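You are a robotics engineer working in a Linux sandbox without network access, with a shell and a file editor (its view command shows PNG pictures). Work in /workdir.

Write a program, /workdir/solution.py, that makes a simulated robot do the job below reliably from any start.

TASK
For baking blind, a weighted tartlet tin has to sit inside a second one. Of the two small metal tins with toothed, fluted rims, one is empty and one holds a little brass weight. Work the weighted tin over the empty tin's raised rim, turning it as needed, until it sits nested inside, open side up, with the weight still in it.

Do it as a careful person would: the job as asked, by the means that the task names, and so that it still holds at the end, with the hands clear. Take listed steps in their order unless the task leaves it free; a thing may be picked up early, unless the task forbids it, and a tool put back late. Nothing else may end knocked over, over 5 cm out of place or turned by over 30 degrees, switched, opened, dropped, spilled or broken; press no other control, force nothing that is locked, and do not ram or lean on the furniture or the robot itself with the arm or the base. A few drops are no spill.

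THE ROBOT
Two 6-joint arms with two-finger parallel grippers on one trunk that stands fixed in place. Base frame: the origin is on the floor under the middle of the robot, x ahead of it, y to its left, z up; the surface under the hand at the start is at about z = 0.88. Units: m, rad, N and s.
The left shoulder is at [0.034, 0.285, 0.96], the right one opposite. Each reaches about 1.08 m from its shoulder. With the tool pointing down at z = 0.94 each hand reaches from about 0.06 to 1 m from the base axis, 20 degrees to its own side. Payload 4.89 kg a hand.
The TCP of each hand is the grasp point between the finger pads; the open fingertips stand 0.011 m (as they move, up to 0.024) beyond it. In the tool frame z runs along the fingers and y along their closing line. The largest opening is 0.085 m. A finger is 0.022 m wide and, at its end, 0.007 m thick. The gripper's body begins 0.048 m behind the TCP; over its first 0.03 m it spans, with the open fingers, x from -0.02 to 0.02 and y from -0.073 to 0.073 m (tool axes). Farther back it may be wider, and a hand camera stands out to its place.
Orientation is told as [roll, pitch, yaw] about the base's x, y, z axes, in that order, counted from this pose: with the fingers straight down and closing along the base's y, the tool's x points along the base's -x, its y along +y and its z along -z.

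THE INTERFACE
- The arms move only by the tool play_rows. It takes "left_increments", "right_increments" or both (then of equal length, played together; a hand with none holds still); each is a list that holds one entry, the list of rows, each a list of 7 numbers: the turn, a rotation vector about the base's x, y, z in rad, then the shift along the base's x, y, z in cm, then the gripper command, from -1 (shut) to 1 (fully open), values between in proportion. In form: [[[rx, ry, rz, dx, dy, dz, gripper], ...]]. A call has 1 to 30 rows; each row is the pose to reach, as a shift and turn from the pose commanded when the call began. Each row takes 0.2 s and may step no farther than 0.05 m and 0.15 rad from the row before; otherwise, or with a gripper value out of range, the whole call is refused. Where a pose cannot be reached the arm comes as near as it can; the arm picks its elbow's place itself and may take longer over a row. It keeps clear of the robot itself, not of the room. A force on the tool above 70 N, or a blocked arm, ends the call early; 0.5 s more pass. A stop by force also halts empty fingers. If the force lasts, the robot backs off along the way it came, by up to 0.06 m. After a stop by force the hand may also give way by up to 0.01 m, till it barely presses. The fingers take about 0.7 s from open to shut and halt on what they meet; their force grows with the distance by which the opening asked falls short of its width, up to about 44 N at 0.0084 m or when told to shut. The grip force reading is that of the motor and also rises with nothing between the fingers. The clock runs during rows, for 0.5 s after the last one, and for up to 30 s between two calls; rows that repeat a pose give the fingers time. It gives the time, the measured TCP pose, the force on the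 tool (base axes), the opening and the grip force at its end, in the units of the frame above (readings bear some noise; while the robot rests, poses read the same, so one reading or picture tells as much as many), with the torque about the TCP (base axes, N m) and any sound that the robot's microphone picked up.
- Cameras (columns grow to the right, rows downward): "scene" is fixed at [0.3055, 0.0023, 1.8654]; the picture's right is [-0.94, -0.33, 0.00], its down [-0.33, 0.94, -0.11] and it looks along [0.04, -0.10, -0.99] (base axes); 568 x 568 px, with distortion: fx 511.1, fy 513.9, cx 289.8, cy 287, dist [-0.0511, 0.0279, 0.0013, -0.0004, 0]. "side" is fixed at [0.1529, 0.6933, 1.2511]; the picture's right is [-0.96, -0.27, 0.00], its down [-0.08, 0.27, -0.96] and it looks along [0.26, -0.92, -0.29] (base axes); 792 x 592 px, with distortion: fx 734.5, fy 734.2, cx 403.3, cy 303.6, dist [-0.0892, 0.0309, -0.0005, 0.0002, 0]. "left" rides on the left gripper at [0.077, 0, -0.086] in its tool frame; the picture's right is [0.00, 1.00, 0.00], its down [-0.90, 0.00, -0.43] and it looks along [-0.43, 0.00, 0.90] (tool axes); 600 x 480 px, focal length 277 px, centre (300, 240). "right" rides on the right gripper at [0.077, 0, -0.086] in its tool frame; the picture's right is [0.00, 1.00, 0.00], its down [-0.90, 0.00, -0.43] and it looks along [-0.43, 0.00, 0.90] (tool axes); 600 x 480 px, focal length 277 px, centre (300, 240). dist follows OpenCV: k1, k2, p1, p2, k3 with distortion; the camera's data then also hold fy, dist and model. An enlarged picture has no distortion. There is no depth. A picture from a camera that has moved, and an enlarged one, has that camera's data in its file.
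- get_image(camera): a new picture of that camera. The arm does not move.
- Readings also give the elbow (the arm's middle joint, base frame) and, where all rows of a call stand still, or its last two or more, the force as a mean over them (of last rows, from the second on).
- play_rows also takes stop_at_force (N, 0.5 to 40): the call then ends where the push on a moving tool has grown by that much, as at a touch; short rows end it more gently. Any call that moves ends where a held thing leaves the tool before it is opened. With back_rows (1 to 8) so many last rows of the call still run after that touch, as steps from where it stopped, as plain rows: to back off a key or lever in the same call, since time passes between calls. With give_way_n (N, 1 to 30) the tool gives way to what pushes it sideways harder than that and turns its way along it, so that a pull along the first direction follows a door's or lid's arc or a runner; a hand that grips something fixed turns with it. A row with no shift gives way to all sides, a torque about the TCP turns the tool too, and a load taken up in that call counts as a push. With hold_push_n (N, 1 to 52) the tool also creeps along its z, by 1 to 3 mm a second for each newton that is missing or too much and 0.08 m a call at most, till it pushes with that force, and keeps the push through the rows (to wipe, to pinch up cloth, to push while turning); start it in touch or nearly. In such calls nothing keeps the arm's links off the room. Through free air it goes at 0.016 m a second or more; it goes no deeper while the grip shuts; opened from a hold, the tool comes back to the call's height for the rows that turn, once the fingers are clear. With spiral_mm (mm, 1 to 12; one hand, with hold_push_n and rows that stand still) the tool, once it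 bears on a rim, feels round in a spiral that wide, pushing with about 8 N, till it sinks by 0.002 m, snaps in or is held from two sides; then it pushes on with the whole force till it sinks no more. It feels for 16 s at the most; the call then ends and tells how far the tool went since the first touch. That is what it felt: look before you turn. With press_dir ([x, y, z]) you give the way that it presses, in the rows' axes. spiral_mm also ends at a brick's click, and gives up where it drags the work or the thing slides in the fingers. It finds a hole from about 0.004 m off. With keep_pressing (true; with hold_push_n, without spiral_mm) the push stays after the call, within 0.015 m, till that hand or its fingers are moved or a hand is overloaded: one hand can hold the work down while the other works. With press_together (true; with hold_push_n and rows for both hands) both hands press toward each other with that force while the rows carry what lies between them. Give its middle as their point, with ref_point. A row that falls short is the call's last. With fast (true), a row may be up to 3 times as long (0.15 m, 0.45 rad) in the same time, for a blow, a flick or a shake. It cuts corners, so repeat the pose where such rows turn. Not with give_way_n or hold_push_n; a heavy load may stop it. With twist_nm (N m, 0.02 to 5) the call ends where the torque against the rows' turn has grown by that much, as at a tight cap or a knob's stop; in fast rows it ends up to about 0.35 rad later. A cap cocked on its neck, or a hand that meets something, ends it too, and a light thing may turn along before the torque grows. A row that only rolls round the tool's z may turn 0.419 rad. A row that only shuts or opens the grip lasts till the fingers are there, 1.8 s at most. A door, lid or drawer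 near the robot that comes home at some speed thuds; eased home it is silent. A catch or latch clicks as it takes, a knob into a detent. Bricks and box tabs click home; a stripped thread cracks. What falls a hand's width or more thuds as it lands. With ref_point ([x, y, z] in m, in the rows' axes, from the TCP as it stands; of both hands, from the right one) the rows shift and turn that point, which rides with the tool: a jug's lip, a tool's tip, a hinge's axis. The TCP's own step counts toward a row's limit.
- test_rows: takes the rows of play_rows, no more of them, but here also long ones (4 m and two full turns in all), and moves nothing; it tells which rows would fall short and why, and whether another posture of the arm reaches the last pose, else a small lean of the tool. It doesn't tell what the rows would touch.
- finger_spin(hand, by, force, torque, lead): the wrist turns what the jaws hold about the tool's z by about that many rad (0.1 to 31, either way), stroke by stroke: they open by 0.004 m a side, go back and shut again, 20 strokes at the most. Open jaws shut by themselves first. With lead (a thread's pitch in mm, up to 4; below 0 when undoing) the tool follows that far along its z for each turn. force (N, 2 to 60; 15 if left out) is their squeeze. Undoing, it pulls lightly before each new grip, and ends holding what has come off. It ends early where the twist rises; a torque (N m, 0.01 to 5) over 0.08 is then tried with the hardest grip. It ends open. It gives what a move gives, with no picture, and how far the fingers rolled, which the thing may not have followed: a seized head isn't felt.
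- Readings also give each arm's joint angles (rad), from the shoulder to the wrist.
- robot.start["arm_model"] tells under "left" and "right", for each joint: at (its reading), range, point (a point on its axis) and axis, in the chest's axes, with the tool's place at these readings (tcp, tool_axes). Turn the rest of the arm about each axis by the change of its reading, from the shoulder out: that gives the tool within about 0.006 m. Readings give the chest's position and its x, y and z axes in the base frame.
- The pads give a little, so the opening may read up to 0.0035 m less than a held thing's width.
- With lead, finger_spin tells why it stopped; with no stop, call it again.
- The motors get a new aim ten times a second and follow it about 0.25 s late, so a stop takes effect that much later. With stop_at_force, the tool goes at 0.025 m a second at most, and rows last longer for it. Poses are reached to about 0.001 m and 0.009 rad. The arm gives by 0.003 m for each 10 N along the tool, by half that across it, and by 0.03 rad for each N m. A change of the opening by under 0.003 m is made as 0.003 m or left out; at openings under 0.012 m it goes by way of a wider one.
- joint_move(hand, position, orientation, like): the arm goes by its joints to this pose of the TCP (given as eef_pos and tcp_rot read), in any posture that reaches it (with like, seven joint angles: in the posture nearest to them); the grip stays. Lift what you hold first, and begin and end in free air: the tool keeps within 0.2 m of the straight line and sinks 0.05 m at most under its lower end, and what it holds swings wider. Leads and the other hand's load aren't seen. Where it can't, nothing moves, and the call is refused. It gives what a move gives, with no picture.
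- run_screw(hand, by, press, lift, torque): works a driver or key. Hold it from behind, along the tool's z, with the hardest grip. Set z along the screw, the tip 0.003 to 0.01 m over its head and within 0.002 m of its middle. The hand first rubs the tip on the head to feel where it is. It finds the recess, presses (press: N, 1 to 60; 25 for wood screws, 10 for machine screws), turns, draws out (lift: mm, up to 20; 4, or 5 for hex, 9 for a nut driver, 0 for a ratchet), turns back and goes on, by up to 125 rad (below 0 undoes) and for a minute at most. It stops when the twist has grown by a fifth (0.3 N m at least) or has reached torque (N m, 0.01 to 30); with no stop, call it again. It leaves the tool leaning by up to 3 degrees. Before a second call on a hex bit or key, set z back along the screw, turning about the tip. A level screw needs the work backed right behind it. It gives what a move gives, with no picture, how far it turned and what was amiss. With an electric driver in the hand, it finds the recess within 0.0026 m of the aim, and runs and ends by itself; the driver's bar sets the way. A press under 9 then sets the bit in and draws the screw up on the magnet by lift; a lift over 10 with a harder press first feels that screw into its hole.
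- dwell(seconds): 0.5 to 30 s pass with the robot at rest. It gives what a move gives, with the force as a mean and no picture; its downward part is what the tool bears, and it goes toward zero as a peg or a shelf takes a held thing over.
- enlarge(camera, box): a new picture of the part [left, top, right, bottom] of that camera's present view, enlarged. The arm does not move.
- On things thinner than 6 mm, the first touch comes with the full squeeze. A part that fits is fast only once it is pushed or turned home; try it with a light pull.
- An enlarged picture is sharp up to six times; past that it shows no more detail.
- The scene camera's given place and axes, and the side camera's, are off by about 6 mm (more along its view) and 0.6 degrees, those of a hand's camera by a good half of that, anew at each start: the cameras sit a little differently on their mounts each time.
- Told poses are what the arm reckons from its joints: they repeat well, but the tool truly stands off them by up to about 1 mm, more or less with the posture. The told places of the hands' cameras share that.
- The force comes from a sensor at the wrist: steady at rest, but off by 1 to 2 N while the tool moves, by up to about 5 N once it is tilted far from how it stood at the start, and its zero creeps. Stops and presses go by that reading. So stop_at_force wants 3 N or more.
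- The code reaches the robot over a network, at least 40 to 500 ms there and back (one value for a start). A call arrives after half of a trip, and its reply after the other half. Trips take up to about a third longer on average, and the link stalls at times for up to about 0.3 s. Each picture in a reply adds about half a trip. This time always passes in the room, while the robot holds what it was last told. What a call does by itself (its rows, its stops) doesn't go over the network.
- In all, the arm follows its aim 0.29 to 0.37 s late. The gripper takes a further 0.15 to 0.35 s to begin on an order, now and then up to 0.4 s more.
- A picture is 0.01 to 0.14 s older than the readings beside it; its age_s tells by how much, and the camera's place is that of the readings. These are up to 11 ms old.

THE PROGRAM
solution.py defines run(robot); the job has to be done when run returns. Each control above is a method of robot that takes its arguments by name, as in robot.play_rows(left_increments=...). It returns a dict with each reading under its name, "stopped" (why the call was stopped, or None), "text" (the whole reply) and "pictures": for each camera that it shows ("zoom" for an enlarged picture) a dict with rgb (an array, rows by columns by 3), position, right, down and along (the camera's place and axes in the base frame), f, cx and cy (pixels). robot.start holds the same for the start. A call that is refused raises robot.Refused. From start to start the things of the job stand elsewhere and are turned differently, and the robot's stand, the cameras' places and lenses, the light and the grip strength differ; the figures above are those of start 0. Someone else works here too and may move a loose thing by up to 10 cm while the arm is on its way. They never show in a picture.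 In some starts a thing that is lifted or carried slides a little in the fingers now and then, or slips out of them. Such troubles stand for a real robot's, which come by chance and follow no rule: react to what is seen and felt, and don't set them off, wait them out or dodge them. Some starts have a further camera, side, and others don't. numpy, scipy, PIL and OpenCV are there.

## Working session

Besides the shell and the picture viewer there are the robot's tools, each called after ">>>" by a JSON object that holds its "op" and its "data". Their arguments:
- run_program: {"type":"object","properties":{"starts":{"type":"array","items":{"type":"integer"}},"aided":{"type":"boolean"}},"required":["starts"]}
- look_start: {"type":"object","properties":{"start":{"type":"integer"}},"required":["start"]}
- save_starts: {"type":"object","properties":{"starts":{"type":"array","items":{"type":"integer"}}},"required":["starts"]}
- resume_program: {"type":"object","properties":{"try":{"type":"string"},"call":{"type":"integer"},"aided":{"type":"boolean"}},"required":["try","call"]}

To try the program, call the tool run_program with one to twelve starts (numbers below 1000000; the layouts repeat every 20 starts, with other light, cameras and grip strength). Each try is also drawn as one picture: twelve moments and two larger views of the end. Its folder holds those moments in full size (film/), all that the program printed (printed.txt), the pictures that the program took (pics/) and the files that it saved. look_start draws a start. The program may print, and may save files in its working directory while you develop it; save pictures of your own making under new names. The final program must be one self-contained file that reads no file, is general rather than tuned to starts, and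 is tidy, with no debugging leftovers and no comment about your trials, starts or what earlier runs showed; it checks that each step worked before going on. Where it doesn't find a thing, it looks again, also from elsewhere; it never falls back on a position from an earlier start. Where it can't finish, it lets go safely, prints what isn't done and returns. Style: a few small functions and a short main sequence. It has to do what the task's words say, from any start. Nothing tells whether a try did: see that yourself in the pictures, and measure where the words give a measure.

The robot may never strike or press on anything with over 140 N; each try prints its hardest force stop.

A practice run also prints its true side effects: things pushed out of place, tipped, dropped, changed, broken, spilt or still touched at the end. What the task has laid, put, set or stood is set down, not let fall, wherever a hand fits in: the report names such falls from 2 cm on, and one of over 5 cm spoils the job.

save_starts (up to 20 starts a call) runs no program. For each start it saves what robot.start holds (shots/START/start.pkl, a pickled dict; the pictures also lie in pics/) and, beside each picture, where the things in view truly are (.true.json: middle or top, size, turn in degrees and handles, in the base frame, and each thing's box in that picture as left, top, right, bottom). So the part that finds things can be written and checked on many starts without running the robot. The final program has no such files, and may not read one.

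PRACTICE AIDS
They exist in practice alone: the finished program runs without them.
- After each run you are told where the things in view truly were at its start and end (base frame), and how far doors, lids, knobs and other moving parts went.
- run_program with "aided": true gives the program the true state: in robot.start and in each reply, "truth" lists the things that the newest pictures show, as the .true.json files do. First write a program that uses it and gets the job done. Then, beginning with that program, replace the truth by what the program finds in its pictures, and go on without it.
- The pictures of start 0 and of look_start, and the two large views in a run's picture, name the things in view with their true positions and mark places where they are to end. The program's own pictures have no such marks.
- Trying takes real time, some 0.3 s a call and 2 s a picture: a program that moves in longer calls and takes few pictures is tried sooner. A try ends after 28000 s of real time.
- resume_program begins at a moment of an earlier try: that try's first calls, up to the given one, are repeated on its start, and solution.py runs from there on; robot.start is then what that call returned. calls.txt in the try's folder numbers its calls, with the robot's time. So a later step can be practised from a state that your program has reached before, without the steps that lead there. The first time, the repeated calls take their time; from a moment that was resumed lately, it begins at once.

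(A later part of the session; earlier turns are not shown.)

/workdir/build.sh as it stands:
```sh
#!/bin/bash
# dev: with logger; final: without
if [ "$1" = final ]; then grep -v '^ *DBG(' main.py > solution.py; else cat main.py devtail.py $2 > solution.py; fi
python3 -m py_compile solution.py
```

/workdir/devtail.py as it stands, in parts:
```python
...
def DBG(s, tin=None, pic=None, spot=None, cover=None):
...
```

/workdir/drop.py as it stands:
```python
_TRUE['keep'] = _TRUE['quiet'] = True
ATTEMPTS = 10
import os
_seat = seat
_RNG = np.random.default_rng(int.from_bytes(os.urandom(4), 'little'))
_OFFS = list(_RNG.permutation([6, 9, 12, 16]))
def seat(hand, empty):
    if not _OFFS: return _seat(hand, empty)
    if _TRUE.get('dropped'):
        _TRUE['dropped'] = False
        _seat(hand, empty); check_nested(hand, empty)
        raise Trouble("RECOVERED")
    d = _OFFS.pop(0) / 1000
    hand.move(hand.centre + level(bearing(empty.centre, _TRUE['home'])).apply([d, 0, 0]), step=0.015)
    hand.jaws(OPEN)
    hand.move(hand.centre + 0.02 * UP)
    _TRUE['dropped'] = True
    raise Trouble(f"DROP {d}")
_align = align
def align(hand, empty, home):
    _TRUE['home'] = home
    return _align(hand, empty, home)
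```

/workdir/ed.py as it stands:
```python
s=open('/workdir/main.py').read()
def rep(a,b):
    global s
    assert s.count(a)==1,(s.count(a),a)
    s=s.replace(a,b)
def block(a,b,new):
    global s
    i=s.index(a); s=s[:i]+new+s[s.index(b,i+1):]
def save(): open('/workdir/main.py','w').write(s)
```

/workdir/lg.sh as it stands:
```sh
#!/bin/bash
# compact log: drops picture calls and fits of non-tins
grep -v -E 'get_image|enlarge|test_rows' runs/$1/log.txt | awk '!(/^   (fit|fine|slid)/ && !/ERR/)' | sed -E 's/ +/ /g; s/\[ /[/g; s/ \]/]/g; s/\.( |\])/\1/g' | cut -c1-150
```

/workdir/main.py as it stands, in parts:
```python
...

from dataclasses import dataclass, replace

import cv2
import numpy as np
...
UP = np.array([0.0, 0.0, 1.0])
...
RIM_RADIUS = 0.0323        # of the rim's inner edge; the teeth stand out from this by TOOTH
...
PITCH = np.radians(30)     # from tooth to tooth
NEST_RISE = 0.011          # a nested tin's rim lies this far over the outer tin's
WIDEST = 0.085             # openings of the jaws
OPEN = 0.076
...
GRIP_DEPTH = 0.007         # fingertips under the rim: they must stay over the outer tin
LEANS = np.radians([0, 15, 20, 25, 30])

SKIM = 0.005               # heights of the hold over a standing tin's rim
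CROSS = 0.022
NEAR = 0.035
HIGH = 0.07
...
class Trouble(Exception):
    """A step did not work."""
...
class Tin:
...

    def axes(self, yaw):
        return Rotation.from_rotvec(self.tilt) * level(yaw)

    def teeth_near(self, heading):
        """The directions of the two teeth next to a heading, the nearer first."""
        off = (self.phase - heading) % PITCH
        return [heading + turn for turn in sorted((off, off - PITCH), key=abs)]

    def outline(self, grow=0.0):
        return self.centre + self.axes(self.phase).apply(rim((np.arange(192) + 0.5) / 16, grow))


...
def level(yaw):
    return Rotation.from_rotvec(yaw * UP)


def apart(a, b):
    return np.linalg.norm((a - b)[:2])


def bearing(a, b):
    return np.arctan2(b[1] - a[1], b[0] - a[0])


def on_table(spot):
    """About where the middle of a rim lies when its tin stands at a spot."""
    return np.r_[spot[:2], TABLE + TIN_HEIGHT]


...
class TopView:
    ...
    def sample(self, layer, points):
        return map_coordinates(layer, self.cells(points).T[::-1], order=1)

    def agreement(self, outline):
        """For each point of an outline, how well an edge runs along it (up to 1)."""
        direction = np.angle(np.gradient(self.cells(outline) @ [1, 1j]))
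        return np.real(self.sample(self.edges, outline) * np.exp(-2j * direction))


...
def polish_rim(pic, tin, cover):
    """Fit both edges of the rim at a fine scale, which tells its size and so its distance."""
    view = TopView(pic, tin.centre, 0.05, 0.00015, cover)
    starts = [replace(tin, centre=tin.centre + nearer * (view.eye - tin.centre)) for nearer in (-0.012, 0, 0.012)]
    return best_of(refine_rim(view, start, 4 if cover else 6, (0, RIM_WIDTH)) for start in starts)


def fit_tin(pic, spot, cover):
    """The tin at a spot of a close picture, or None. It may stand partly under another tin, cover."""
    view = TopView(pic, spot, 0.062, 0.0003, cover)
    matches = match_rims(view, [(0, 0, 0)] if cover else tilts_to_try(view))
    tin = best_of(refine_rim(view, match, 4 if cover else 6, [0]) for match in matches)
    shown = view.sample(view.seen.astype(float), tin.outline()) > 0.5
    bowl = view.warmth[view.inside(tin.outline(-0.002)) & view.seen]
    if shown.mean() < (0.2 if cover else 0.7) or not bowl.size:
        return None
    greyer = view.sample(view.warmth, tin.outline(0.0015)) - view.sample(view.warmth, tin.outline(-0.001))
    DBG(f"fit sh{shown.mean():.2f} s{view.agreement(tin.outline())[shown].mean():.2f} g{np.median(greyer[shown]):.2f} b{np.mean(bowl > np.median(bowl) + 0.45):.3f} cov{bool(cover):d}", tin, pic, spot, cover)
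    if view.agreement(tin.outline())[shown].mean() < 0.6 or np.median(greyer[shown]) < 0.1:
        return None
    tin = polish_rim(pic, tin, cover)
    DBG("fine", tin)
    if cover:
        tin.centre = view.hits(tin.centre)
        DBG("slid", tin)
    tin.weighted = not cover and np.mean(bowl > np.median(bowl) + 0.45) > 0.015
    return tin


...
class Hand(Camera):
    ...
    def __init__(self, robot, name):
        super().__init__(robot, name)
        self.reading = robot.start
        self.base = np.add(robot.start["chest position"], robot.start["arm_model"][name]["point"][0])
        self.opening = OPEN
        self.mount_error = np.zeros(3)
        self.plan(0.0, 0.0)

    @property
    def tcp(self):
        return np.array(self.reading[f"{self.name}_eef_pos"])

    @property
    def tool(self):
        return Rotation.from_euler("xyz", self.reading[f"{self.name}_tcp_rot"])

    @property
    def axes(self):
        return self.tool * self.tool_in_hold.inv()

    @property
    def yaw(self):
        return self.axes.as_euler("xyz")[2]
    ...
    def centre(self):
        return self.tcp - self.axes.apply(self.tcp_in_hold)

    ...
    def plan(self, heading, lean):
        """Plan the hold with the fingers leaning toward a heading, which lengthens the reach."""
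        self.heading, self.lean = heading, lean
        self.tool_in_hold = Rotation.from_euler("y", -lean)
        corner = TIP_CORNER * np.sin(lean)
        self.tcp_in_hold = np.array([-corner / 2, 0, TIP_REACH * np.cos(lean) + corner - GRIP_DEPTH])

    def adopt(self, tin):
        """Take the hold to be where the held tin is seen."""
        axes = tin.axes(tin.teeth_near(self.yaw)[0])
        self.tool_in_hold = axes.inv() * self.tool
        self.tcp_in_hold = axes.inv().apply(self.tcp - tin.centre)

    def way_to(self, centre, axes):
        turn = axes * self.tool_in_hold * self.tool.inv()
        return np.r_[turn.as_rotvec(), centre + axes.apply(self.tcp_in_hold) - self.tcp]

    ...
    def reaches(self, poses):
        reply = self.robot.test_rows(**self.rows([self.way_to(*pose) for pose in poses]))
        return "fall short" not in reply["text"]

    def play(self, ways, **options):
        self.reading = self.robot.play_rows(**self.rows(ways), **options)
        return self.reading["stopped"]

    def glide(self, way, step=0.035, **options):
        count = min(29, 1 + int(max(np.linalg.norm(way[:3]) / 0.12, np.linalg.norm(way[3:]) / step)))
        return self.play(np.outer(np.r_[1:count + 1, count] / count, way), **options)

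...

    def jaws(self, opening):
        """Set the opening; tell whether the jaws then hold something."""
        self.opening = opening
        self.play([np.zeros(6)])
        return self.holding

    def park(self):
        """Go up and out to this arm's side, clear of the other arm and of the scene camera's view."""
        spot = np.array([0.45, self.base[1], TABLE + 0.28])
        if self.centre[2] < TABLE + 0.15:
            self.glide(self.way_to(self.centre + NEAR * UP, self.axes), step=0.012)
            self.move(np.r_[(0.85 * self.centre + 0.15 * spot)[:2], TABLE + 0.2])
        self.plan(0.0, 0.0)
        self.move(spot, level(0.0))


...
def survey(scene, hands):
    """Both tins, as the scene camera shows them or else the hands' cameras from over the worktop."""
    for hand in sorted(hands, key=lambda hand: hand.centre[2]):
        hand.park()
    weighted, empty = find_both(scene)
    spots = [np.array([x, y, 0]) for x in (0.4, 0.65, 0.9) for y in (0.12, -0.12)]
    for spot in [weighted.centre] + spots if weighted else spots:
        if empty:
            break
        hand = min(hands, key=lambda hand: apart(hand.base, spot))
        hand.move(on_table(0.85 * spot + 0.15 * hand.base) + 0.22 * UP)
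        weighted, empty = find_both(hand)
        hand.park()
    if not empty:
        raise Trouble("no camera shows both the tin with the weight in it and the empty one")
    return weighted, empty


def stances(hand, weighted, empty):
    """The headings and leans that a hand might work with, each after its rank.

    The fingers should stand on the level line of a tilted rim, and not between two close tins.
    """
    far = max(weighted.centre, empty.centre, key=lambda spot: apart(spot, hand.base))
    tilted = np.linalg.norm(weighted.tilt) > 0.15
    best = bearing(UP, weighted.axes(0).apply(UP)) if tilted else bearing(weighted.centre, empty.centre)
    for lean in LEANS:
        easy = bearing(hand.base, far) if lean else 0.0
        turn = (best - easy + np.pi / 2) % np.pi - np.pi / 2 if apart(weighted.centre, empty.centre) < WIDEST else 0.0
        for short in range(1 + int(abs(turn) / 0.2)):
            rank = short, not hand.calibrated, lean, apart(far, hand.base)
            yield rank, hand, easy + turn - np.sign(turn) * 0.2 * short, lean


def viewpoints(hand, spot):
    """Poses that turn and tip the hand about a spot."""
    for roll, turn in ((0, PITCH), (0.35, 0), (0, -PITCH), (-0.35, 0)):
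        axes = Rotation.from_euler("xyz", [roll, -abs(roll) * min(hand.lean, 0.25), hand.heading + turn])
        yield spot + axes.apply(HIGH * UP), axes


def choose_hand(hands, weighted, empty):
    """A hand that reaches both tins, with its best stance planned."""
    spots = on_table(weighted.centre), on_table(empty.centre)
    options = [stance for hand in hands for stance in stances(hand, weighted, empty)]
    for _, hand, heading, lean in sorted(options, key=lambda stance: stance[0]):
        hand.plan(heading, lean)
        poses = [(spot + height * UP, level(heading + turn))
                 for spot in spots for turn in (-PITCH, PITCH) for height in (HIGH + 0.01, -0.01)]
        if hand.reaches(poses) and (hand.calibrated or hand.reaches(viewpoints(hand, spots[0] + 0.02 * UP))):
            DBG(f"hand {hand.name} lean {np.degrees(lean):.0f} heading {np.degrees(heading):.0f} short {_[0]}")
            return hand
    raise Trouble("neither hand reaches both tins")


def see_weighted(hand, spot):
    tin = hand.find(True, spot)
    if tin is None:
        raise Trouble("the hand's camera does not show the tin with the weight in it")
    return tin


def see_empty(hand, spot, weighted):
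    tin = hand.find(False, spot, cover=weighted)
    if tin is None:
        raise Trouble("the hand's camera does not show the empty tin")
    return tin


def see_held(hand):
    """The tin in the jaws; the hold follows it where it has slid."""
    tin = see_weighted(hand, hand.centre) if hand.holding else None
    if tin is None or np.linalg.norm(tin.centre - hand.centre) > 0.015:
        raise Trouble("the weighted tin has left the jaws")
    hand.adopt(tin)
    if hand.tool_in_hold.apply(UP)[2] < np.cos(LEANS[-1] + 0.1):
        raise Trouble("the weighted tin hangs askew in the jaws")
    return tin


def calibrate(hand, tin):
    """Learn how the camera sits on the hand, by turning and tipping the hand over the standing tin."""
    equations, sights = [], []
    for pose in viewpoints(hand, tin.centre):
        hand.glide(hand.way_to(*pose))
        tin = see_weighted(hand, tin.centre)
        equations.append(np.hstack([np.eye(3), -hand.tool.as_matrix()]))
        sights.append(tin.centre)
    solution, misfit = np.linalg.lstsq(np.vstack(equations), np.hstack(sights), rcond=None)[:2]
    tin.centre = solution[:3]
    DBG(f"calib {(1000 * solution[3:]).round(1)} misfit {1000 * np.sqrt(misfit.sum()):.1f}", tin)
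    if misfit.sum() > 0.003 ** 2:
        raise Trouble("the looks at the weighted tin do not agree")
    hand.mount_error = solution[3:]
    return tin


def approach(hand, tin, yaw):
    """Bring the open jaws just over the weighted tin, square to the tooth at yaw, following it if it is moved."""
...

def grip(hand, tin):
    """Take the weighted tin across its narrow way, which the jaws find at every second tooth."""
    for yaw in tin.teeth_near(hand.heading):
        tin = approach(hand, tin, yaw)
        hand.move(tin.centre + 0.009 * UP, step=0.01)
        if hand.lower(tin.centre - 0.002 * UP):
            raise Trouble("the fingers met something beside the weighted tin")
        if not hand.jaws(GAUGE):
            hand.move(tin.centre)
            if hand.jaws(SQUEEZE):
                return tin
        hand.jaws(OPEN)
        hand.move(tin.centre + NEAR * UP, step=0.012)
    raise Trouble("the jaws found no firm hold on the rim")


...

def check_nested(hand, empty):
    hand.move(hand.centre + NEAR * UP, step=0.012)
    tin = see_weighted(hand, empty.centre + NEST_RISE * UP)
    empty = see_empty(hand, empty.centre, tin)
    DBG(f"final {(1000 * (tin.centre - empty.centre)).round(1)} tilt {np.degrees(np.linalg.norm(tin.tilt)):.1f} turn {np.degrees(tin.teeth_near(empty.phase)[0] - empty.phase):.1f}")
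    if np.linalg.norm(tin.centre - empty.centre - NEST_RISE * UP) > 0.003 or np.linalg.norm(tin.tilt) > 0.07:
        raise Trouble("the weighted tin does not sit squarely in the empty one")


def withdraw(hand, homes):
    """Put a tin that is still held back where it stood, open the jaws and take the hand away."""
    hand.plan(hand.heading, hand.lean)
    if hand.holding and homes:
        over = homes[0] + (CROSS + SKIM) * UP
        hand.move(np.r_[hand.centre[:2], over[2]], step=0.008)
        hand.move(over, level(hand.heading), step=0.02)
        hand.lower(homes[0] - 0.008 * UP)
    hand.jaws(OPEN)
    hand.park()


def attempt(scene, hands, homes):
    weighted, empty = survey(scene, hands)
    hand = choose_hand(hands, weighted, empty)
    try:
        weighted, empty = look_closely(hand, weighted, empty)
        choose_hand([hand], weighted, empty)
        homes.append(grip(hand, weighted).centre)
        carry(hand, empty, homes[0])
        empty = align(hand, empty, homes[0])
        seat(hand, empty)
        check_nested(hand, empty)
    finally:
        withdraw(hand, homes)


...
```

```bash
cd /workdir && grep -E '^   fit sh\S+ s0\.[6-9]' runs/01[4-7]_*/log.txt | grep -v ERR | sed -E 's/runs.//; s/.log.txt: +fit//; s/ +/ /g' | cut -c1-110; echo;  grep -E '^   fit sh\S+ s0\.[56].* cov0' runs/01[4-7]_*/log.txt | grep ERR | sed -E 's/runs.//; s/.log.txt: +fit//; s/ +/ /g' | cut -c1-140; echo; grep -E '^   fit sh\S+ s0\.[89]. g0.0[0-4]' runs/01[4-7]_*/log.txt | grep ERR | sed -E 's/runs.//; s/.log.txt: +fit//; s/ +/ /g' | cut -c1-140 | head -10;  grep -h -E '^   fit sh\S+ s0\.[6-9]. g-' runs/01[4-7]_*/log.txt | awk '{print $4}' | sort | uniq -c | head -5
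```

```text
015_start26 sh1.00 s0.67 g0.13 b0.004 cov0 [1129.8 -297.9 900.4] ph7.2 t[11.4 21.8]
015_start26 sh1.00 s0.67 g0.13 b0.013 cov0 [1121.2 -295.9 905.8] ph3.9 t[11.9 22.1]
015_start26 sh0.77 s0.62 g0.09 b0.213 cov0 [ 577.1 -481.7 903. ] ph1.2 t[5.1 3.5]
015_start26 sh1.00 s0.68 g0.13 b0.016 cov0 [1116.2 -294.1 909.3] ph5.6 t[12.1 22. ]
015_start26 sh1.00 s0.68 g0.14 b0.009 cov0 [1120.7 -297.2 905.8] ph8.6 t[12. 21.9]
015_start26 sh1.00 s0.67 g0.13 b0.009 cov0 [1125.8 -297.6 902.3] ph6.1 t[11.6 22. ]
015_start26 sh1.00 s0.68 g0.14 b0.013 cov0 [1126.9 -298.4 902.1] ph8.4 t[12.5 21.8]
015_start26 sh1.00 s0.68 g0.14 b0.014 cov0 [1118.8 -295.8 907.4] ph3.9 t[11.9 22. ]
015_start26 sh1.00 s0.66 g0.13 b0.018 cov0 [1115.2 -294.9 910.4] ph2.4 t[11.9 22.3]
015_start26 sh1.00 s0.67 g0.13 b0.007 cov0 [1132.2 -299.9 898.3] ph6.5 t[11.8 21.9]
015_start26 sh1.00 s0.68 g0.13 b0.014 cov0 [1124.8 -295.8 904.1] ph9.9 t[12.2 21.6]
015_start41 sh0.52 s0.63 g0.05 b0.000 cov1 [924. 16.2 844.2] ph2.4 t[0. 0.]
017_start26 sh1.00 s0.68 g0.14 b0.014 cov0 [1120.3 -296. 906.9] ph3.3 t[11.9 22.3]
017_start26 sh1.00 s0.68 g0.13 b0.014 cov0 [1118.6 -295.3 908.4] ph7.8 t[12.4 21.7]
017_start26 sh1.00 s0.68 g0.13 b0.018 cov0 [1121.4 -294.5 905.7] ph11.2 t[12.5 21.8]
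017_start26 sh1.00 s0.68 g0.13 b0.017 cov0 [1120. -294.5 907.7] ph11.8 t[12.6 21.7]
017_start26 sh1.00 s0.67 g0.13 b0.000 cov0 [1132.1 -298.6 897.3] ph15.9 t[11.8 22.1]
017_start3 sh1.00 s0.99 g0.00 b0.008 cov0 [ 24.4 1049.2 162.9] ph19.8 t[-57.5 -25.1]
017_start3 sh0.54 s0.81 g-0.14 b0.000 cov1 [417.5 59.7 943.4] ph23.1 t[0. 0.]
017_start3 sh0.82 s0.99 g-0.00 b0.013 cov0 [ 163.2 561.2 1139.1] ph20.4 t[-57.6 -24.9]
017_start3 sh1.00 s0.84 g0.00 b0.141 cov0 [101.1 768. 725.8] ph11.8 t[-56.5 -27.4]

015_start26 sh1.00 s0.56 g0.13 b0.075 cov0 [ 282.7 -199.9 901.1] ph27.9 t[-14. -23.9] ERR [ 4.4 -0.5 2.1] tt10
015_start37 sh1.00 s0.63 g0.23 b0.188 cov0 [ 938.7 -119.7 918. ] ph25.0 t[13.8 18.8] ERR [-0.5 1.9 0.8] tt23
015_start37 sh1.00 s0.53 g0.17 b0.016 cov0 [ 941.4 -121.2 898.7] ph27.8 t[-2.1 -6. ] ERR [0.1 1.6 2.9] tt0
015_start37 sh1.00 s0.64 g0.38 b0.008 cov0 [ 956.7 -123.8 882.5] ph27.3 t[ 0.1 -2.2] ERR [ 13.9 -0.8 -13.3] tt0
015_start37 sh1.00 s0.64 g0.33 b0.010 cov0 [ 935.9 -124.2 897.1] ph26.9 t[-0.3 -0.4] ERR [-7.1 -1.3 1.3] tt0
015_start41 sh1.00 s0.50 g0.54 b0.117 cov0 [944. -31.4 903.5] ph26.4 t[-12. -4.1] ERR [-3.5 -1.8 1.8] tt12
015_start41 sh1.00 s0.57 g0.33 b0.123 cov0 [881.4 25.1 898.8] ph3.7 t[ 0.7 -1.1] ERR [-2.4 2.2 3. ] tt0
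016_start121 sh1.00 s0.69 g0.26 b0.090 cov0 [895.7 32.7 914.5] ph1.7 t[ 1.5 -1.3] ERR [ 5.9 3.9 -3.3] tt1
017_start177 sh1.00 s0.56 g0.06 b0.190 cov0 [ 956.6 -131.8 907.5] ph13.1 t[10.5 18.3] ERR [11.5 -7.6 12.1] tt0
017_start41 sh1.00 s0.63 g0.50 b0.220 cov0 [871.3 31.5 904.1] ph27.5 t[ 0.1 -0.8] ERR [-11.6 -7.5 -3.7] tt22

015_start41 sh1.00 s0.97 g0.04 b0.079 cov0 [888.2 29.3 926.4] ph28.3 t[26.1 15.6] ERR [ 8.4 1.2 17.6] tt30
015_start41 sh1.00 s0.95 g0.04 b0.080 cov0 [890.1 33.9 929. ] ph19.0 t[28.2 12.9] ERR [ 7.6 1.1 20.2] tt32
015_start41 sh1.00 s0.94 g0.04 b0.082 cov0 [889.6 33.8 932.8] ph16.8 t[-17.6 -14.7] ERR [10.3 -4.2 23.5] tt32
015_start41 sh1.00 s0.95 g0.03 b0.081 cov0 [890.1 34. 927.1] ph18.9 t[28.5 12.4] ERR [ 7.7 1.3 18.3] tt32
015_start41 sh1.00 s0.95 g0.02 b0.081 cov0 [890.1 34.1 926.7] ph18.9 t[28.6 12.6] ERR [ 7.6 1.4 17.9] tt32
015_start41 sh1.00 s0.96 g0.03 b0.082 cov0 [890. 33.6 928.6] ph19.1 t[30.3 13.2] ERR [ 7.6 1. 19.9] tt32
015_start41 sh1.00 s0.96 g0.02 b0.082 cov0 [890.1 33.6 929. ] ph19.3 t[29.8 13.3] ERR [ 7.6 0.9 20.2] tt32
017_start177 sh1.00 s0.91 g0.04 b0.148 cov0 [ 941.6 -131.8 910.5] ph25.4 t[25.5 9.5] ERR [-1.5 0.2 1.4] tt28
017_start26 sh1.00 s0.96 g0.04 b0.072 cov0 [ 281.5 -200.3 908.8] ph26.7 t[ 18.3 -12.6] ERR [-1.1 0.9 1.5] tt22
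017_start26 sh1.00 s0.96 g0.04 b0.070 cov0 [ 281.5 -200. 909.2] ph26.7 t[ 18.4 -12.5] ERR [-1. 1.2 1.9] tt22
      1 g-0.00
      2 g-0.07
      1 g-0.08
      6 g-0.09
      2 g-0.10
```

```bash
cd /workdir && ./lg.sh 017_start41 | awk '/^74 /,/^93 /' | grep -v -E 'fit|fine|slid' | head -20; echo ...;  ./lg.sh 017_start41 | awk '/^8[3-4][0-9] /,/^874 /' | grep -v -E 'fit|slid' | tail -24
```

```text
74 r t115.4 [0.4488, -0.4195, 1.1735] r[-0 0 0] Fz-0.5 g0.0759/0.0 
PRINT Trouble: DROP 0.009
75 l t116.7 [0.4506, 0.4199, 1.1734] r[0 0 0] Fz-0.9 g0.0765/0.0 
76 r t118.0 [0.4505, -0.4204, 1.1722] r[-0 0 0] Fz-0.2 g0.0759/0.0 
87 r t135.2 [0.8103, -0.0947, 1.1297] r[0 -0 0] Fz0.2 g0.0759/0.2 
88 r t136.2 [0.8103, -0.0945, 1.1294] r[0 -0 0] Fz-0.1 g0.0759/0.0 
89 r t137.3 [0.8111, -0.0937, 1.1282] r[0 -0 0] Fz-0.1 g0.0759/0.1 
PRINT Trouble: the right hand fell short
90 r t141.3 [0.4499, -0.4197, 1.173] r[0 -0 0] Fz-0.2 g0.0759/0.1 
91 l t142.6 [0.449, 0.4204, 1.1722] r[-0 0 0] Fz-0.9 g0.0765/0.1 
 hand right lean 30 heading 15 short 4
127 r t161.9 [0.9498, -0.0294, 0.9811] r[-0 -30 15] Fz-0.8 g0.0759/0.1 
 hand right lean 30 heading 6 short 3
149 r t171.4 [0.9431, -0.0313, 0.9587] r[0 -30 2] Fz-1.2 g0.0759/0.1 
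152 r t176.7 [0.942, -0.0313, 0.9305] r[0 -30 2] Fz-1.1 g0.0759/0.0 
153 r t179.2 [0.9416, -0.0307, 0.9206] r[0 -30 2] Fz-0.6 g0.0759/0.1 stop 
154 r t180.7 [0.9416, -0.0307, 0.9208] r[0 -30 2] Fz-0.5 g0.0636/0.5 
 TRUE (943,-30,900 y152 t23) (947,-32,889 y-148 t0) (955,-36,899 y114 t23)
155 r t182.0 [0.9417, -0.0305, 0.9228] r[0 -30 2] Fz-1.2 g0.0633/0.0 
 TRUE (943,-30,901 y152 t23) (947,-32,889 y-148 t0) (955,-36,899 y114 t23)
...
856 r t899.6 [0.9225, -0.134, 0.9095] r[-0 -30 -9] Fz-1.9 g0.0768/0.1 stop 
857 r t901.1 [0.9225, -0.134, 0.9096] r[-0 -30 -9] Fz-2.1 g0.0627/0.1 
858 r t902.4 [0.9226, -0.1337, 0.9106] r[-0 -30 -9] Fz-2.0 g0.0627/0.1 
859 r t904.5 [0.9225, -0.1337, 0.9108] r[-0 -30 -9] Fz-1.9 g0.0573/18.0 
 TRUE (923,-130,901 y112 t23) (926,-135,889 y171 t0) (929,-143,899 y73 t23)
860 r t905.9 [0.9226, -0.1337, 0.9154] r[-0 -30 -9] Fz-3.2 g0.0573/18.3 
 TRUE (923,-130,905 y112 t22) (926,-135,893 y171 t0) (929,-143,904 y73 t22)
861 r t907.8 [0.9227, -0.1339, 0.9338] r[-0 -30 -9] Fz-3.3 g0.0573/18.1 
 TRUE (923,-130,924 y112 t22) (926,-134,912 y171 t0) (929,-143,922 y73 t22)
 TRUE (924,-130,924 y112 t22) (926,-134,912 y171 t0) (929,-143,922 y73 t22)
 TRUE (924,-130,923 y112 t22) (926,-134,912 y171 t0) (929,-143,922 y73 t22)
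 TRUE (924,-130,924 y112 t22) (926,-134,912 y171 t0) (929,-143,922 y73 t22)
 TRUE (924,-131,924 y112 t22) (926,-134,912 y171 t0) (929,-143,922 y73 t22)
868 r t925.1 [0.9229, -0.1337, 0.9386] r[-0 -30 -9] Fz-3.6 g0.0573/17.5 
 TRUE (924,-131,928 y112 t22) (926,-134,917 y171 t0) (929,-143,927 y73 t22)
869 r t928.0 [0.8801, 0.0369, 0.9387] r[0 -30 -32] Fz-3.7 g0.0573/17.5 
 TRUE (882,40,929 y89 t22) (883,35,917 y148 t0) (882,26,927 y50 t22)
870 r t933.0 [0.8808, 0.0367, 0.9109] r[0 -30 -32] Fz-1.5 g0.0573/17.9 stop row 22 (right hand): the force on the tool change
 TRUE (883,39,901 y89 t22) (884,35,889 y148 t0) (883,25,900 y50 t22)
871 r t934.5 [0.8808, 0.0367, 0.9109] r[0 -30 -32] Fz-2.1 g0.0759/0.1 
 TRUE (883,39,901 y89 t22) (883,35,889 y148 t0) (883,25,900 y50 t22)
872 r t936.2 [0.8808, 0.0369, 0.9461] r[0 -30 -32] Fz-3.5 g0.0759/0.1 
873 r t938.5 [0.8162, -0.0315, 1.0952] r[0 -30 -32] Fz-2.8 g0.0759/0.0 
874 r t942.8 [0.4496, -0.4197, 1.1737] r[0 -0 -0] Fz-1.1 g0.0759/0.1 
```

```bash
cd /workdir && grep -v -E 'get_image|enlarge|test_rows' runs/018_start28/log.txt | sed -E 's/ +/ /g' | awk '/^3[3-9] /,/^61 /' | grep -v ' fit ' | cut -c1-120 | head -40
```

```text
34 r t54.7 [0.3499, 0.0999, 0.9175] r[-0. -0. 0.] Fz-0.2 g0.076/0.0 
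35 r t57.3 [0.3496, 0.1009, 0.9059] r[-0. -0. 0.] Fz-0.7 g0.076/0.0 stop 
36 r t58.8 [0.3497, 0.1009, 0.9059] r[-0. -0. 0.] Fz-0.7 g0.0631/0.0 
37 r t60.0 [0.3505, 0.1004, 0.9089] r[-0. -0. 0.] Fz-0.1 g0.0631/0.0 
38 r t62.1 [0.3503, 0.1003, 0.9091] r[-0. -0. 1.] Fz-0.4 g0.0573/21.0 
39 r t63.6 [0.3502, 0.1003, 0.9134] r[-0. -0. 1.] Fz-1.9 g0.0573/20.5 
40 r t66.2 [0.399, -0.0352, 0.9137] r[ 0. 0. -12.] Fz-1.2 g0.0568/20.6 
41 r t67.9 [0.3989, -0.0352, 0.9307] r[ 0. 0. -12.] Fz-1.5 g0.0568/21.6 
 fine [399.4 -35.5 916.7] ph18.7 t[ 4.6 -0.7]
44 r t73.3 [0.4279, -0.1139, 0.9309] r[ -5. -0. -13.] Fz-0.9 g0.0564/19.6 
 fine [ 427.8 -114.8 917.9] ph17.3 t[ 3.6 -0.7]
 fine [ 428.7 -114.9 895.2] ph17.8 t[0. 0.]
 slid [ 428.5 -114.8 895.5] ph17.8 t[0. 0.]
49 r t79.6 [0.4289, -0.1127, 0.9276] r[ -8. -0. -12.] Fz-1.5 g0.0564/19.9 
 miss [0.1 0.4 0.2]
50 r t82.7 [0.4288, -0.1122, 0.9196] r[ -8. -0. -12.] Fz0.2 g0.0564/19.7 stop row 12 (right hand): the force on the tool
 touch [0. 0.9 0.2]
51 r t86.9 [0.4291, -0.1127, 0.9192] r[ -8. -0. -12.] Fz6.1 g0.0564/20.7 hold pres 
 rubbed [ 0.3 0.5 -0.2]
52 r t88.8 [0.4293, -0.1129, 0.9192] r[ -8. -1. -12.] Fz-0.6 g0.076/0.1 
53 r t90.5 [0.4289, -0.1129, 0.9517] r[ -8. -0. -12.] Fz-0.4 g0.076/0.1 
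 fine [ 429.5 -114.9 906.1] ph17.4 t[ 3.4 -0.3]
 fine [ 428.8 -114.6 897.4] ph18.3 t[0. 0.]
 slid [ 429.9 -115. 895.5] ph18.3 t[0. 0.]
 final [-0.4 0.1 10.6] tilt 3.4 turn -0.9
58 r t96.2 [0.4288, -0.1129, 0.9517] r[ -8. -0. -12.] Fz-0.4 g0.076/0.1 
59 r t97.8 [0.4288, -0.113, 0.9866] r[ -8. -0. -12.] Fz-0.8 g0.076/0.0 
60 r t99.7 [0.4319, -0.1585, 1.0926] r[ -8. -0. -12.] Fz-1.0 g0.076/0.1 
61 r t102.3 [0.45, -0.4206, 1.1725] r[ 0. -0. 0.] Fz-0.8 g0.076/0.1 
```

```bash
cd /workdir && cat > e2.py <<'EOF'
from ed import *
rep('''    def axes(self, yaw):
        return Rotation.from_rotvec(self.tilt) * level(yaw)
''','''    @property
    def slant(self):
        return np.linalg.norm(self.tilt)

    def axes(self, yaw):
        return Rotation.from_rotvec(self.tilt) * level(yaw)
''')
block('''    greyer = view.sample(''','''    tin = polish_rim(pic, tin, cover)''','''    match = view.agreement(tin.outline())[shown].mean()
    outside, inside = (view.sample(view.warmth, tin.outline(grow))[shown] for grow in (0.0015, -0.001))
    greyer = min(np.median(outside - inside), 0.25)
    DBG(f"fit sh{shown.mean():.2f} s{match:.2f} g{greyer:.2f} b{np.mean(bowl > np.median(bowl) + 0.45):.3f} cov{bool(cover):d}", tin, pic, spot, cover)
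    if greyer < 0.015 or match + greyer < 0.85:
        return None
''')
block('''    def glide(self, way''','''    def jaws(''','''    def glide(self, centre, axes=None, step=0.035, **options):
        """Go as near to a pose as the arm can; tell why the move was stopped, if it was."""
        way = self.way_to(centre, self.axes if axes is None else axes)
        count = min(29, 1 + int(max(np.linalg.norm(way[:3]) / 0.12, np.linalg.norm(way[3:]) / step)))
        return self.play(np.outer(np.r_[1:count + 1, count] / count, way), **options)

    def move(self, centre, axes=None, step=0.035, within=0.004):
        axes = self.axes if axes is None else axes
        for _ in range(3):
            stopped = self.glide(centre, axes, step)
            miss = np.linalg.norm(self.centre - centre)
            if stopped or miss < within:
                break
        if stopped or miss > 0.004:
            raise Trouble(stopped or f"the {self.name} hand fell short")

    def lower(self, centre, step=0.0015):
        """Go gently down to a place; tell whether something was touched on the way."""
        return bool(self.glide(centre, step=step, stop_at_force=3))

''')
rep('''self.glide(self.way_to(self.centre + NEAR * UP, self.axes), step=0.012)
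            self.move(np.r_[''','''self.glide(self.centre + NEAR * UP, step=0.012)
            self.glide(np.r_[''')
rep('hand.glide(hand.way_to(*pose))','hand.glide(*pose)')
rep('hand.move(on_table(0.85 * spot + 0.15 * hand.base) + 0.22 * UP)','hand.glide(on_table(0.8 * spot + 0.2 * hand.base) + 0.22 * UP)')
block('def stances(', 'def viewpoints(', '')
block('def choose_hand(', 'def see_weighted(', '''def choose_hand(hands, weighted, empty):
    """A hand that reaches both tins, planned to lean as little as it can."""
    spots = on_table(weighted.centre), on_table(empty.centre)
    far = {hand: max(spots, key=lambda spot: apart(spot, hand.base)) for hand in hands}
    for lean in LEANS:
        for hand in sorted(hands, key=lambda hand: (not hand.calibrated, apart(far[hand], hand.base))):
            hand.plan(bearing(hand.base, far[hand]) if lean else 0.0, lean)
            poses = [(spot + height * UP, level(hand.heading + turn))
                     for spot in spots for turn in (-PITCH, PITCH) for height in (HIGH + 0.01, -0.01)]
            if hand.reaches(poses):
                DBG(f"hand {hand.name} lean {np.degrees(lean):.0f} heading {np.degrees(hand.heading):.0f} short 0")
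                return hand
    raise Trouble("neither hand reaches both tins")


def stances(hand, weighted, empty):
    """Plan one hold after another that the arm reaches, the best first; give the tooth that each one faces.

    The fingers should stand on the level line of a tilted rim, and not between two close tins.
    """
    best, normal, leans = hand.heading, weighted.axes(0).apply(UP), LEANS[LEANS >= hand.lean]
    if apart(weighted.centre, empty.centre) < WIDEST:
        line = bearing(UP, normal) if weighted.slant > ASKEW else bearing(weighted.centre, empty.centre)
        best += (line - best + np.pi / 2) % np.pi - np.pi / 2
    for yaw in sorted(weighted.teeth_near(best)[0] + PITCH * np.arange(-3, 4), key=lambda yaw: abs(yaw - best)):
        if abs(level(-yaw).apply(normal)[1]) > 0.27:
            continue
        for lean in leans:
            hand.plan(hand.heading, lean)
            if hand.reaches([(weighted.centre + height * UP, level(yaw)) for height in (NEAR + 0.005, 0)]):
                DBG(f"stance lean {np.degrees(lean):.0f} yaw {np.degrees(yaw):.0f} best {np.degrees(best):.0f}")
                yield yaw
                break


''')
rep('''    hand.adopt(tin)
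    if hand.tool_in_hold.apply(UP)[2] < np.cos(LEANS[-1] + 0.1):
        raise Trouble("the weighted tin hangs askew in the jaws")
''','''    if tin.slant > ASKEW:
        raise Trouble("the weighted tin hangs askew in the jaws")
    hand.adopt(tin)
''')
rep('''LEANS = np.radians([0, 15, 20, 25, 30])
''','''LEANS = np.radians([0, 15, 20, 25, 30])
ASKEW = np.radians(10)     # a tin that is tilted more than this is set down and taken anew
''')
rep('''def grip(hand, tin):
    """Take the weighted tin across its narrow way, which the jaws find at every second tooth."""
    for yaw in tin.teeth_near(hand.heading):
        tin = approach(hand, tin, yaw)
''','''def grip(hand, tin, empty):
    """Take the weighted tin across its narrow way, which the jaws find at every second tooth."""
    for yaw in islice(stances(hand, tin, empty), 2):
        tin = approach(hand, tin, yaw)
        if apart(tin.centre, empty.centre) < RIM_RADIUS and tin.centre[2] - empty.centre[2] < GRIP_DEPTH:
            raise Trouble("the rims of the two tins cannot be told apart")
''')
rep('''from dataclasses import dataclass, replace
''','''from dataclasses import dataclass, replace
from itertools import islice
''')
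block('def check_nested(', 'def attempt(', '''def check_nested(hand, empty):
    goal = empty.centre + NEST_RISE * UP
    hand.move(hand.centre + NEAR * UP, step=0.012)
    tin = see_weighted(hand, goal)
    DBG(f"final {(1000 * (tin.centre - empty.centre)).round(1)} tilt {np.degrees(tin.slant):.1f} turn {np.degrees(tin.teeth_near(empty.phase)[0] - empty.phase):.1f}")
    if np.linalg.norm(tin.centre - goal) > 0.004 or tin.slant > ASKEW / 2:
        raise Trouble("the weighted tin does not sit squarely in the empty one")


def withdraw(hand, homes):
    """Put a tin that is still held back where it stood, open the jaws and take the hand away."""
    hand.plan(hand.heading, hand.lean)
    if hand.holding and homes:
        over = homes[0] + NEAR * UP
        lost = hand.glide(np.r_[hand.centre[:2], over[2]], step=0.008) or hand.glide(over, level(hand.heading), 0.02)
        if not lost:
            hand.lower(hand.centre - (NEAR + 0.008) * UP)
    hand.jaws(OPEN)
    hand.park()


''')
rep('''        choose_hand([hand], weighted, empty)
        homes.append(grip(hand, weighted).centre)''','''        homes.append(grip(hand, weighted, empty).centre)''')
save()
EOF
python3 e2.py && sed -i 's/_OFFS = .*/_OFFS = list(_RNG.permutation([7, 11, 16, 22, 45]))/; s/ATTEMPTS = 10/ATTEMPTS = 12/' drop.py && ./build.sh dev drop.py
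```

```text
(no output)
```

>>> {"op": "run_program", "data": {"starts": [26,3,177,41], "aided": true}}

```text
start 26: the program ran to its end; ended at 913 s after 569 calls; force stops 0; side effects: none; picture: runs/019_start26/film.png
truly, at the start (base frame, m): fluted tartlet tin middle [0.35, 0.1, 0.889], turned 120.0 degrees; fluted tartlet tin middle [0.281, -0.202, 0.889], turned 178.0 degrees; dial middle [0.57, -0.45, 0.928], turned to 0.0 degrees (shut 0.0, open 355.0); kitchen timer middle [0.57, -0.45, 0.897], turned -90.0 degrees; pudding basin middle [0.58, -0.19, 0.908], turned 90.0 degrees; rice jug middle [0.708, -0.43, 0.925], turned -180.0 degrees; apple middle [0.583, 0.094, 0.909], turned 91.0 degrees; twenty gram weight middle [0.35, 0.1, 0.893], turned 90.0 degrees; five hundred gram weight middle [0.75, -0.22, 0.906], turned -90.0 degrees; onion middle [0.586, -0.034, 0.91], turned 90.0 degrees; lettuce leaf middle [0.588, 0.29, 0.912], turned 145.0 degrees; two hundred gram weight middle [0.75, -0.158, 0.899], turned -90.0 degrees; lettuce leaf middle [0.608, 0.3, 0.905], turned 120.0 degrees; salad bowl middle [0.61, 0.3, 0.91], turned 90.0 degrees; lettuce leaf middle [0.61, 0.3, 0.893], turned 90.0 degrees; hundred gram weight middle [0.75, -0.096, 0.895], turned -90.0 degrees
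truly, at the end (base frame, m): fluted tartlet tin middle [0.281, -0.202, 0.901], turned -2.0 degrees; fluted tartlet tin middle [0.28, -0.205, 0.889], turned 178.0 degrees; dial middle [0.57, -0.45, 0.928], turned to 0.0 degrees (shut 0.0, open 355.0); sponge middle [0.515, 0.47, 0.895]; kitchen timer middle [0.57, -0.45, 0.897], turned -90.0 degrees; churn crank middle [0.649, 0.571, 0.99], turned to -0.1 degrees (shut 0.0, open 360.0); lettuce leaf middle [0.588, 0.29, 0.912], turned 145.0 degrees; lettuce leaf middle [0.608, 0.3, 0.905], turned 120.0 degrees; salad bowl middle [0.61, 0.3, 0.91], turned 90.0 degrees; lettuce leaf middle [0.61, 0.3, 0.893], turned 90.0 degrees; butter churn middle [0.65, 0.58, 0.98], turned -90.0 degrees; rice jug middle [0.708, -0.43, 0.925], turned -180.0 degrees; nutcracker lever middle [0.62, -0.75, 1.122], turned to -95.0 degrees (shut -95.0, open 3.0); pudding basin middle [0.58, -0.19, 0.908], turned 90.0 degrees; twenty gram weight middle [0.274, -0.214, 0.9], turned 64.0 degrees; apple middle [0.583, 0.094, 0.909], turned 91.0 degrees
truly, parts that move: dial turns from 0 (shut) to 355 (open) degrees: 0 at the start, 0 to 0 on the way, 0 at the end; churn crank turns from 0 (shut) to 360 (open) degrees: -0.1 at the start, -0.1 to -0.1 on the way, -0.1 at the end; nutcracker lever turns from -95 (shut) to 3 (open) degrees: -95 at the start, -95 to -95 on the way, -95 at the end

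start 3: the program ran to its end; ended at 957 s after 546 calls; force stops 0; side effects: weight tipped; picture: runs/019_start3/film.png
truly, at the start (base frame, m): fluted tartlet tin middle [0.4, 0.15, 0.889], turned 120.0 degrees; fluted tartlet tin middle [0.441, 0.043, 0.889], turned 114.0 degrees; pudding basin middle [0.63, -0.14, 0.908], turned 90.0 degrees; onion middle [0.636, 0.016, 0.91], turned 90.0 degrees; sponge middle [0.565, 0.52, 0.895]; lettuce leaf middle [0.638, 0.339, 0.912], turned 145.0 degrees; churn crank middle [0.699, 0.621, 0.99], turned to -0.1 degrees (shut 0.0, open 360.0); lettuce leaf middle [0.658, 0.349, 0.905], turned 120.0 degrees; salad bowl middle [0.66, 0.35, 0.91], turned 90.0 degrees; lettuce leaf middle [0.66, 0.35, 0.893], turned 90.0 degrees; apple middle [0.633, 0.144, 0.909], turned 91.0 degrees; butter churn middle [0.701, 0.63, 0.98], turned -90.0 degrees; two hundred gram weight middle [0.8, -0.108, 0.899], turned -90.0 degrees; hundred gram weight middle [0.8, -0.046, 0.895], turned -90.0 degrees; five hundred gram weight middle [0.8, -0.17, 0.906], turned -90.0 degrees; fifty gram weight middle [0.8, 0.016, 0.892], turned -90.0 degrees
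truly, at the end (base frame, m): fluted tartlet tin middle [0.393, 0.15, 0.889], turned 60.0 degrees; fluted tartlet tin middle [0.441, 0.035, 0.889], turned 116.0 degrees; dial middle [0.62, -0.4, 0.928], turned to 0.0 degrees (shut 0.0, open 355.0); sponge middle [0.565, 0.52, 0.895]; kitchen timer middle [0.62, -0.4, 0.897], turned -90.0 degrees; lettuce leaf middle [0.638, 0.339, 0.912], turned 145.0 degrees; lettuce leaf middle [0.658, 0.349, 0.905], turned 120.0 degrees; salad bowl middle [0.66, 0.35, 0.91], turned 90.0 degrees; lettuce leaf middle [0.66, 0.35, 0.893], turned 90.0 degrees; nutcracker lever middle [0.67, -0.7, 1.122], turned to -95.0 degrees (shut -95.0, open 3.0); churn crank middle [0.699, 0.621, 0.99], turned to -0.1 degrees (shut 0.0, open 360.0); twenty gram weight middle [0.382, 0.158, 0.892], turned -30.0 degrees; rice jug middle [0.758, -0.38, 0.925], turned -180.0 degrees; butter churn middle [0.701, 0.63, 0.98], turned -90.0 degrees; apple middle [0.633, 0.144, 0.909], turned 91.0 degrees; pudding basin middle [0.63, -0.14, 0.908], turned 90.0 degrees
truly, parts that move: churn crank turns from 0 (shut) to 360 (open) degrees: -0.1 at the start, -0.1 to -0.1 on the way, -0.1 at the end; dial turns from 0 (shut) to 355 (open) degrees: 0 at the start, 0 to 0 on the way, 0 at the end; nutcracker lever turns from -95 (shut) to 3 (open) degrees: -95 at the start, -95 to -95 on the way, -95 at the end

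start 177: the program ran to its end; ended at 909 s after 605 calls; force stops 0; side effects: weight tipped; weight was pushed out of place; picture: runs/019_start177/film.png
truly, at the start (base frame, m): fluted tartlet tin middle [0.813, 0.106, 0.889], turned 165.0 degrees; fluted tartlet tin middle [0.943, -0.124, 0.889], turned -34.0 degrees; sponge middle [0.668, 0.484, 0.895]; twenty gram weight middle [0.813, 0.106, 0.893], turned 135.0 degrees; lettuce leaf middle [0.848, 0.408, 0.912], turned -170.0 degrees; lettuce leaf middle [0.854, 0.429, 0.905], turned 165.0 degrees; salad bowl middle [0.856, 0.431, 0.91], turned 135.0 degrees; lettuce leaf middle [0.856, 0.431, 0.893], turned 135.0 degrees; churn crank middle [0.692, 0.651, 0.99], turned to -0.1 degrees (shut 0.0, open 360.0)
truly, at the end (base frame, m): fluted tartlet tin middle [0.923, -0.099, 0.898], turned 3.0 degrees; fluted tartlet tin middle [0.951, -0.134, 0.889], turned -26.0 degrees; sponge middle [0.668, 0.484, 0.895]; churn crank middle [0.692, 0.651, 0.99], turned to -0.1 degrees (shut 0.0, open 360.0); butter churn middle [0.686, 0.658, 0.98], turned -45.0 degrees; twenty gram weight middle [0.701, 0.18, 0.888], turned -48.0 degrees
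truly, parts that move: churn crank turns from 0 (shut) to 360 (open) degrees: -0.1 at the start, -0.1 to -0.1 on the way, -0.1 at the end; dial turns from 0 (shut) to 355 (open) degrees: 0 at the start, 0 to 0 on the way, 0 at the end

start 41: the program ran to its end; ended at 1109 s after 676 calls; force stops 0; side effects: tart tin tipped; weight tipped; picture: runs/019_start41/film.png
truly, at the start (base frame, m): fluted tartlet tin middle [0.884, 0.035, 0.889], turned 165.0 degrees; fluted tartlet tin middle [0.947, -0.033, 0.889], turned -149.0 degrees; sponge middle [0.739, 0.414, 0.895]
truly, at the end (base frame, m): fluted tartlet tin middle [0.917, 0.004, 0.903], turned 88.0 degrees; fluted tartlet tin middle [0.947, -0.036, 0.889], turned -153.0 degrees; coffee mill crank middle [0.587, 0.714, 1.113], turned to -0.0 degrees (shut 0.0, open 360.0); churn crank middle [0.762, 0.58, 0.99], turned to -0.1 degrees (shut 0.0, open 360.0); sponge middle [0.739, 0.414, 0.895]; coffee mill drawer middle [0.528, 0.74, 0.92], slid to 0.0 (shut 0.0, open 0.078); coffee mill middle [0.546, 0.758, 0.985], turned -45.0 degrees; butter churn middle [0.757, 0.587, 0.98], turned -45.0 degrees
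truly, parts that move: coffee mill crank turns from 0 (shut) to 360 (open) degrees: -0 at the start, -0 to -0 on the way, -0 at the end; churn crank turns from 0 (shut) to 360 (open) degrees: -0.1 at the start, -0.1 to -0.1 on the way, -0.1 at the end; coffee mill drawer slides from 0 (shut) to 78 (open) mm: 0 at the start, 0 to 0 on the way, 0 at the end
```

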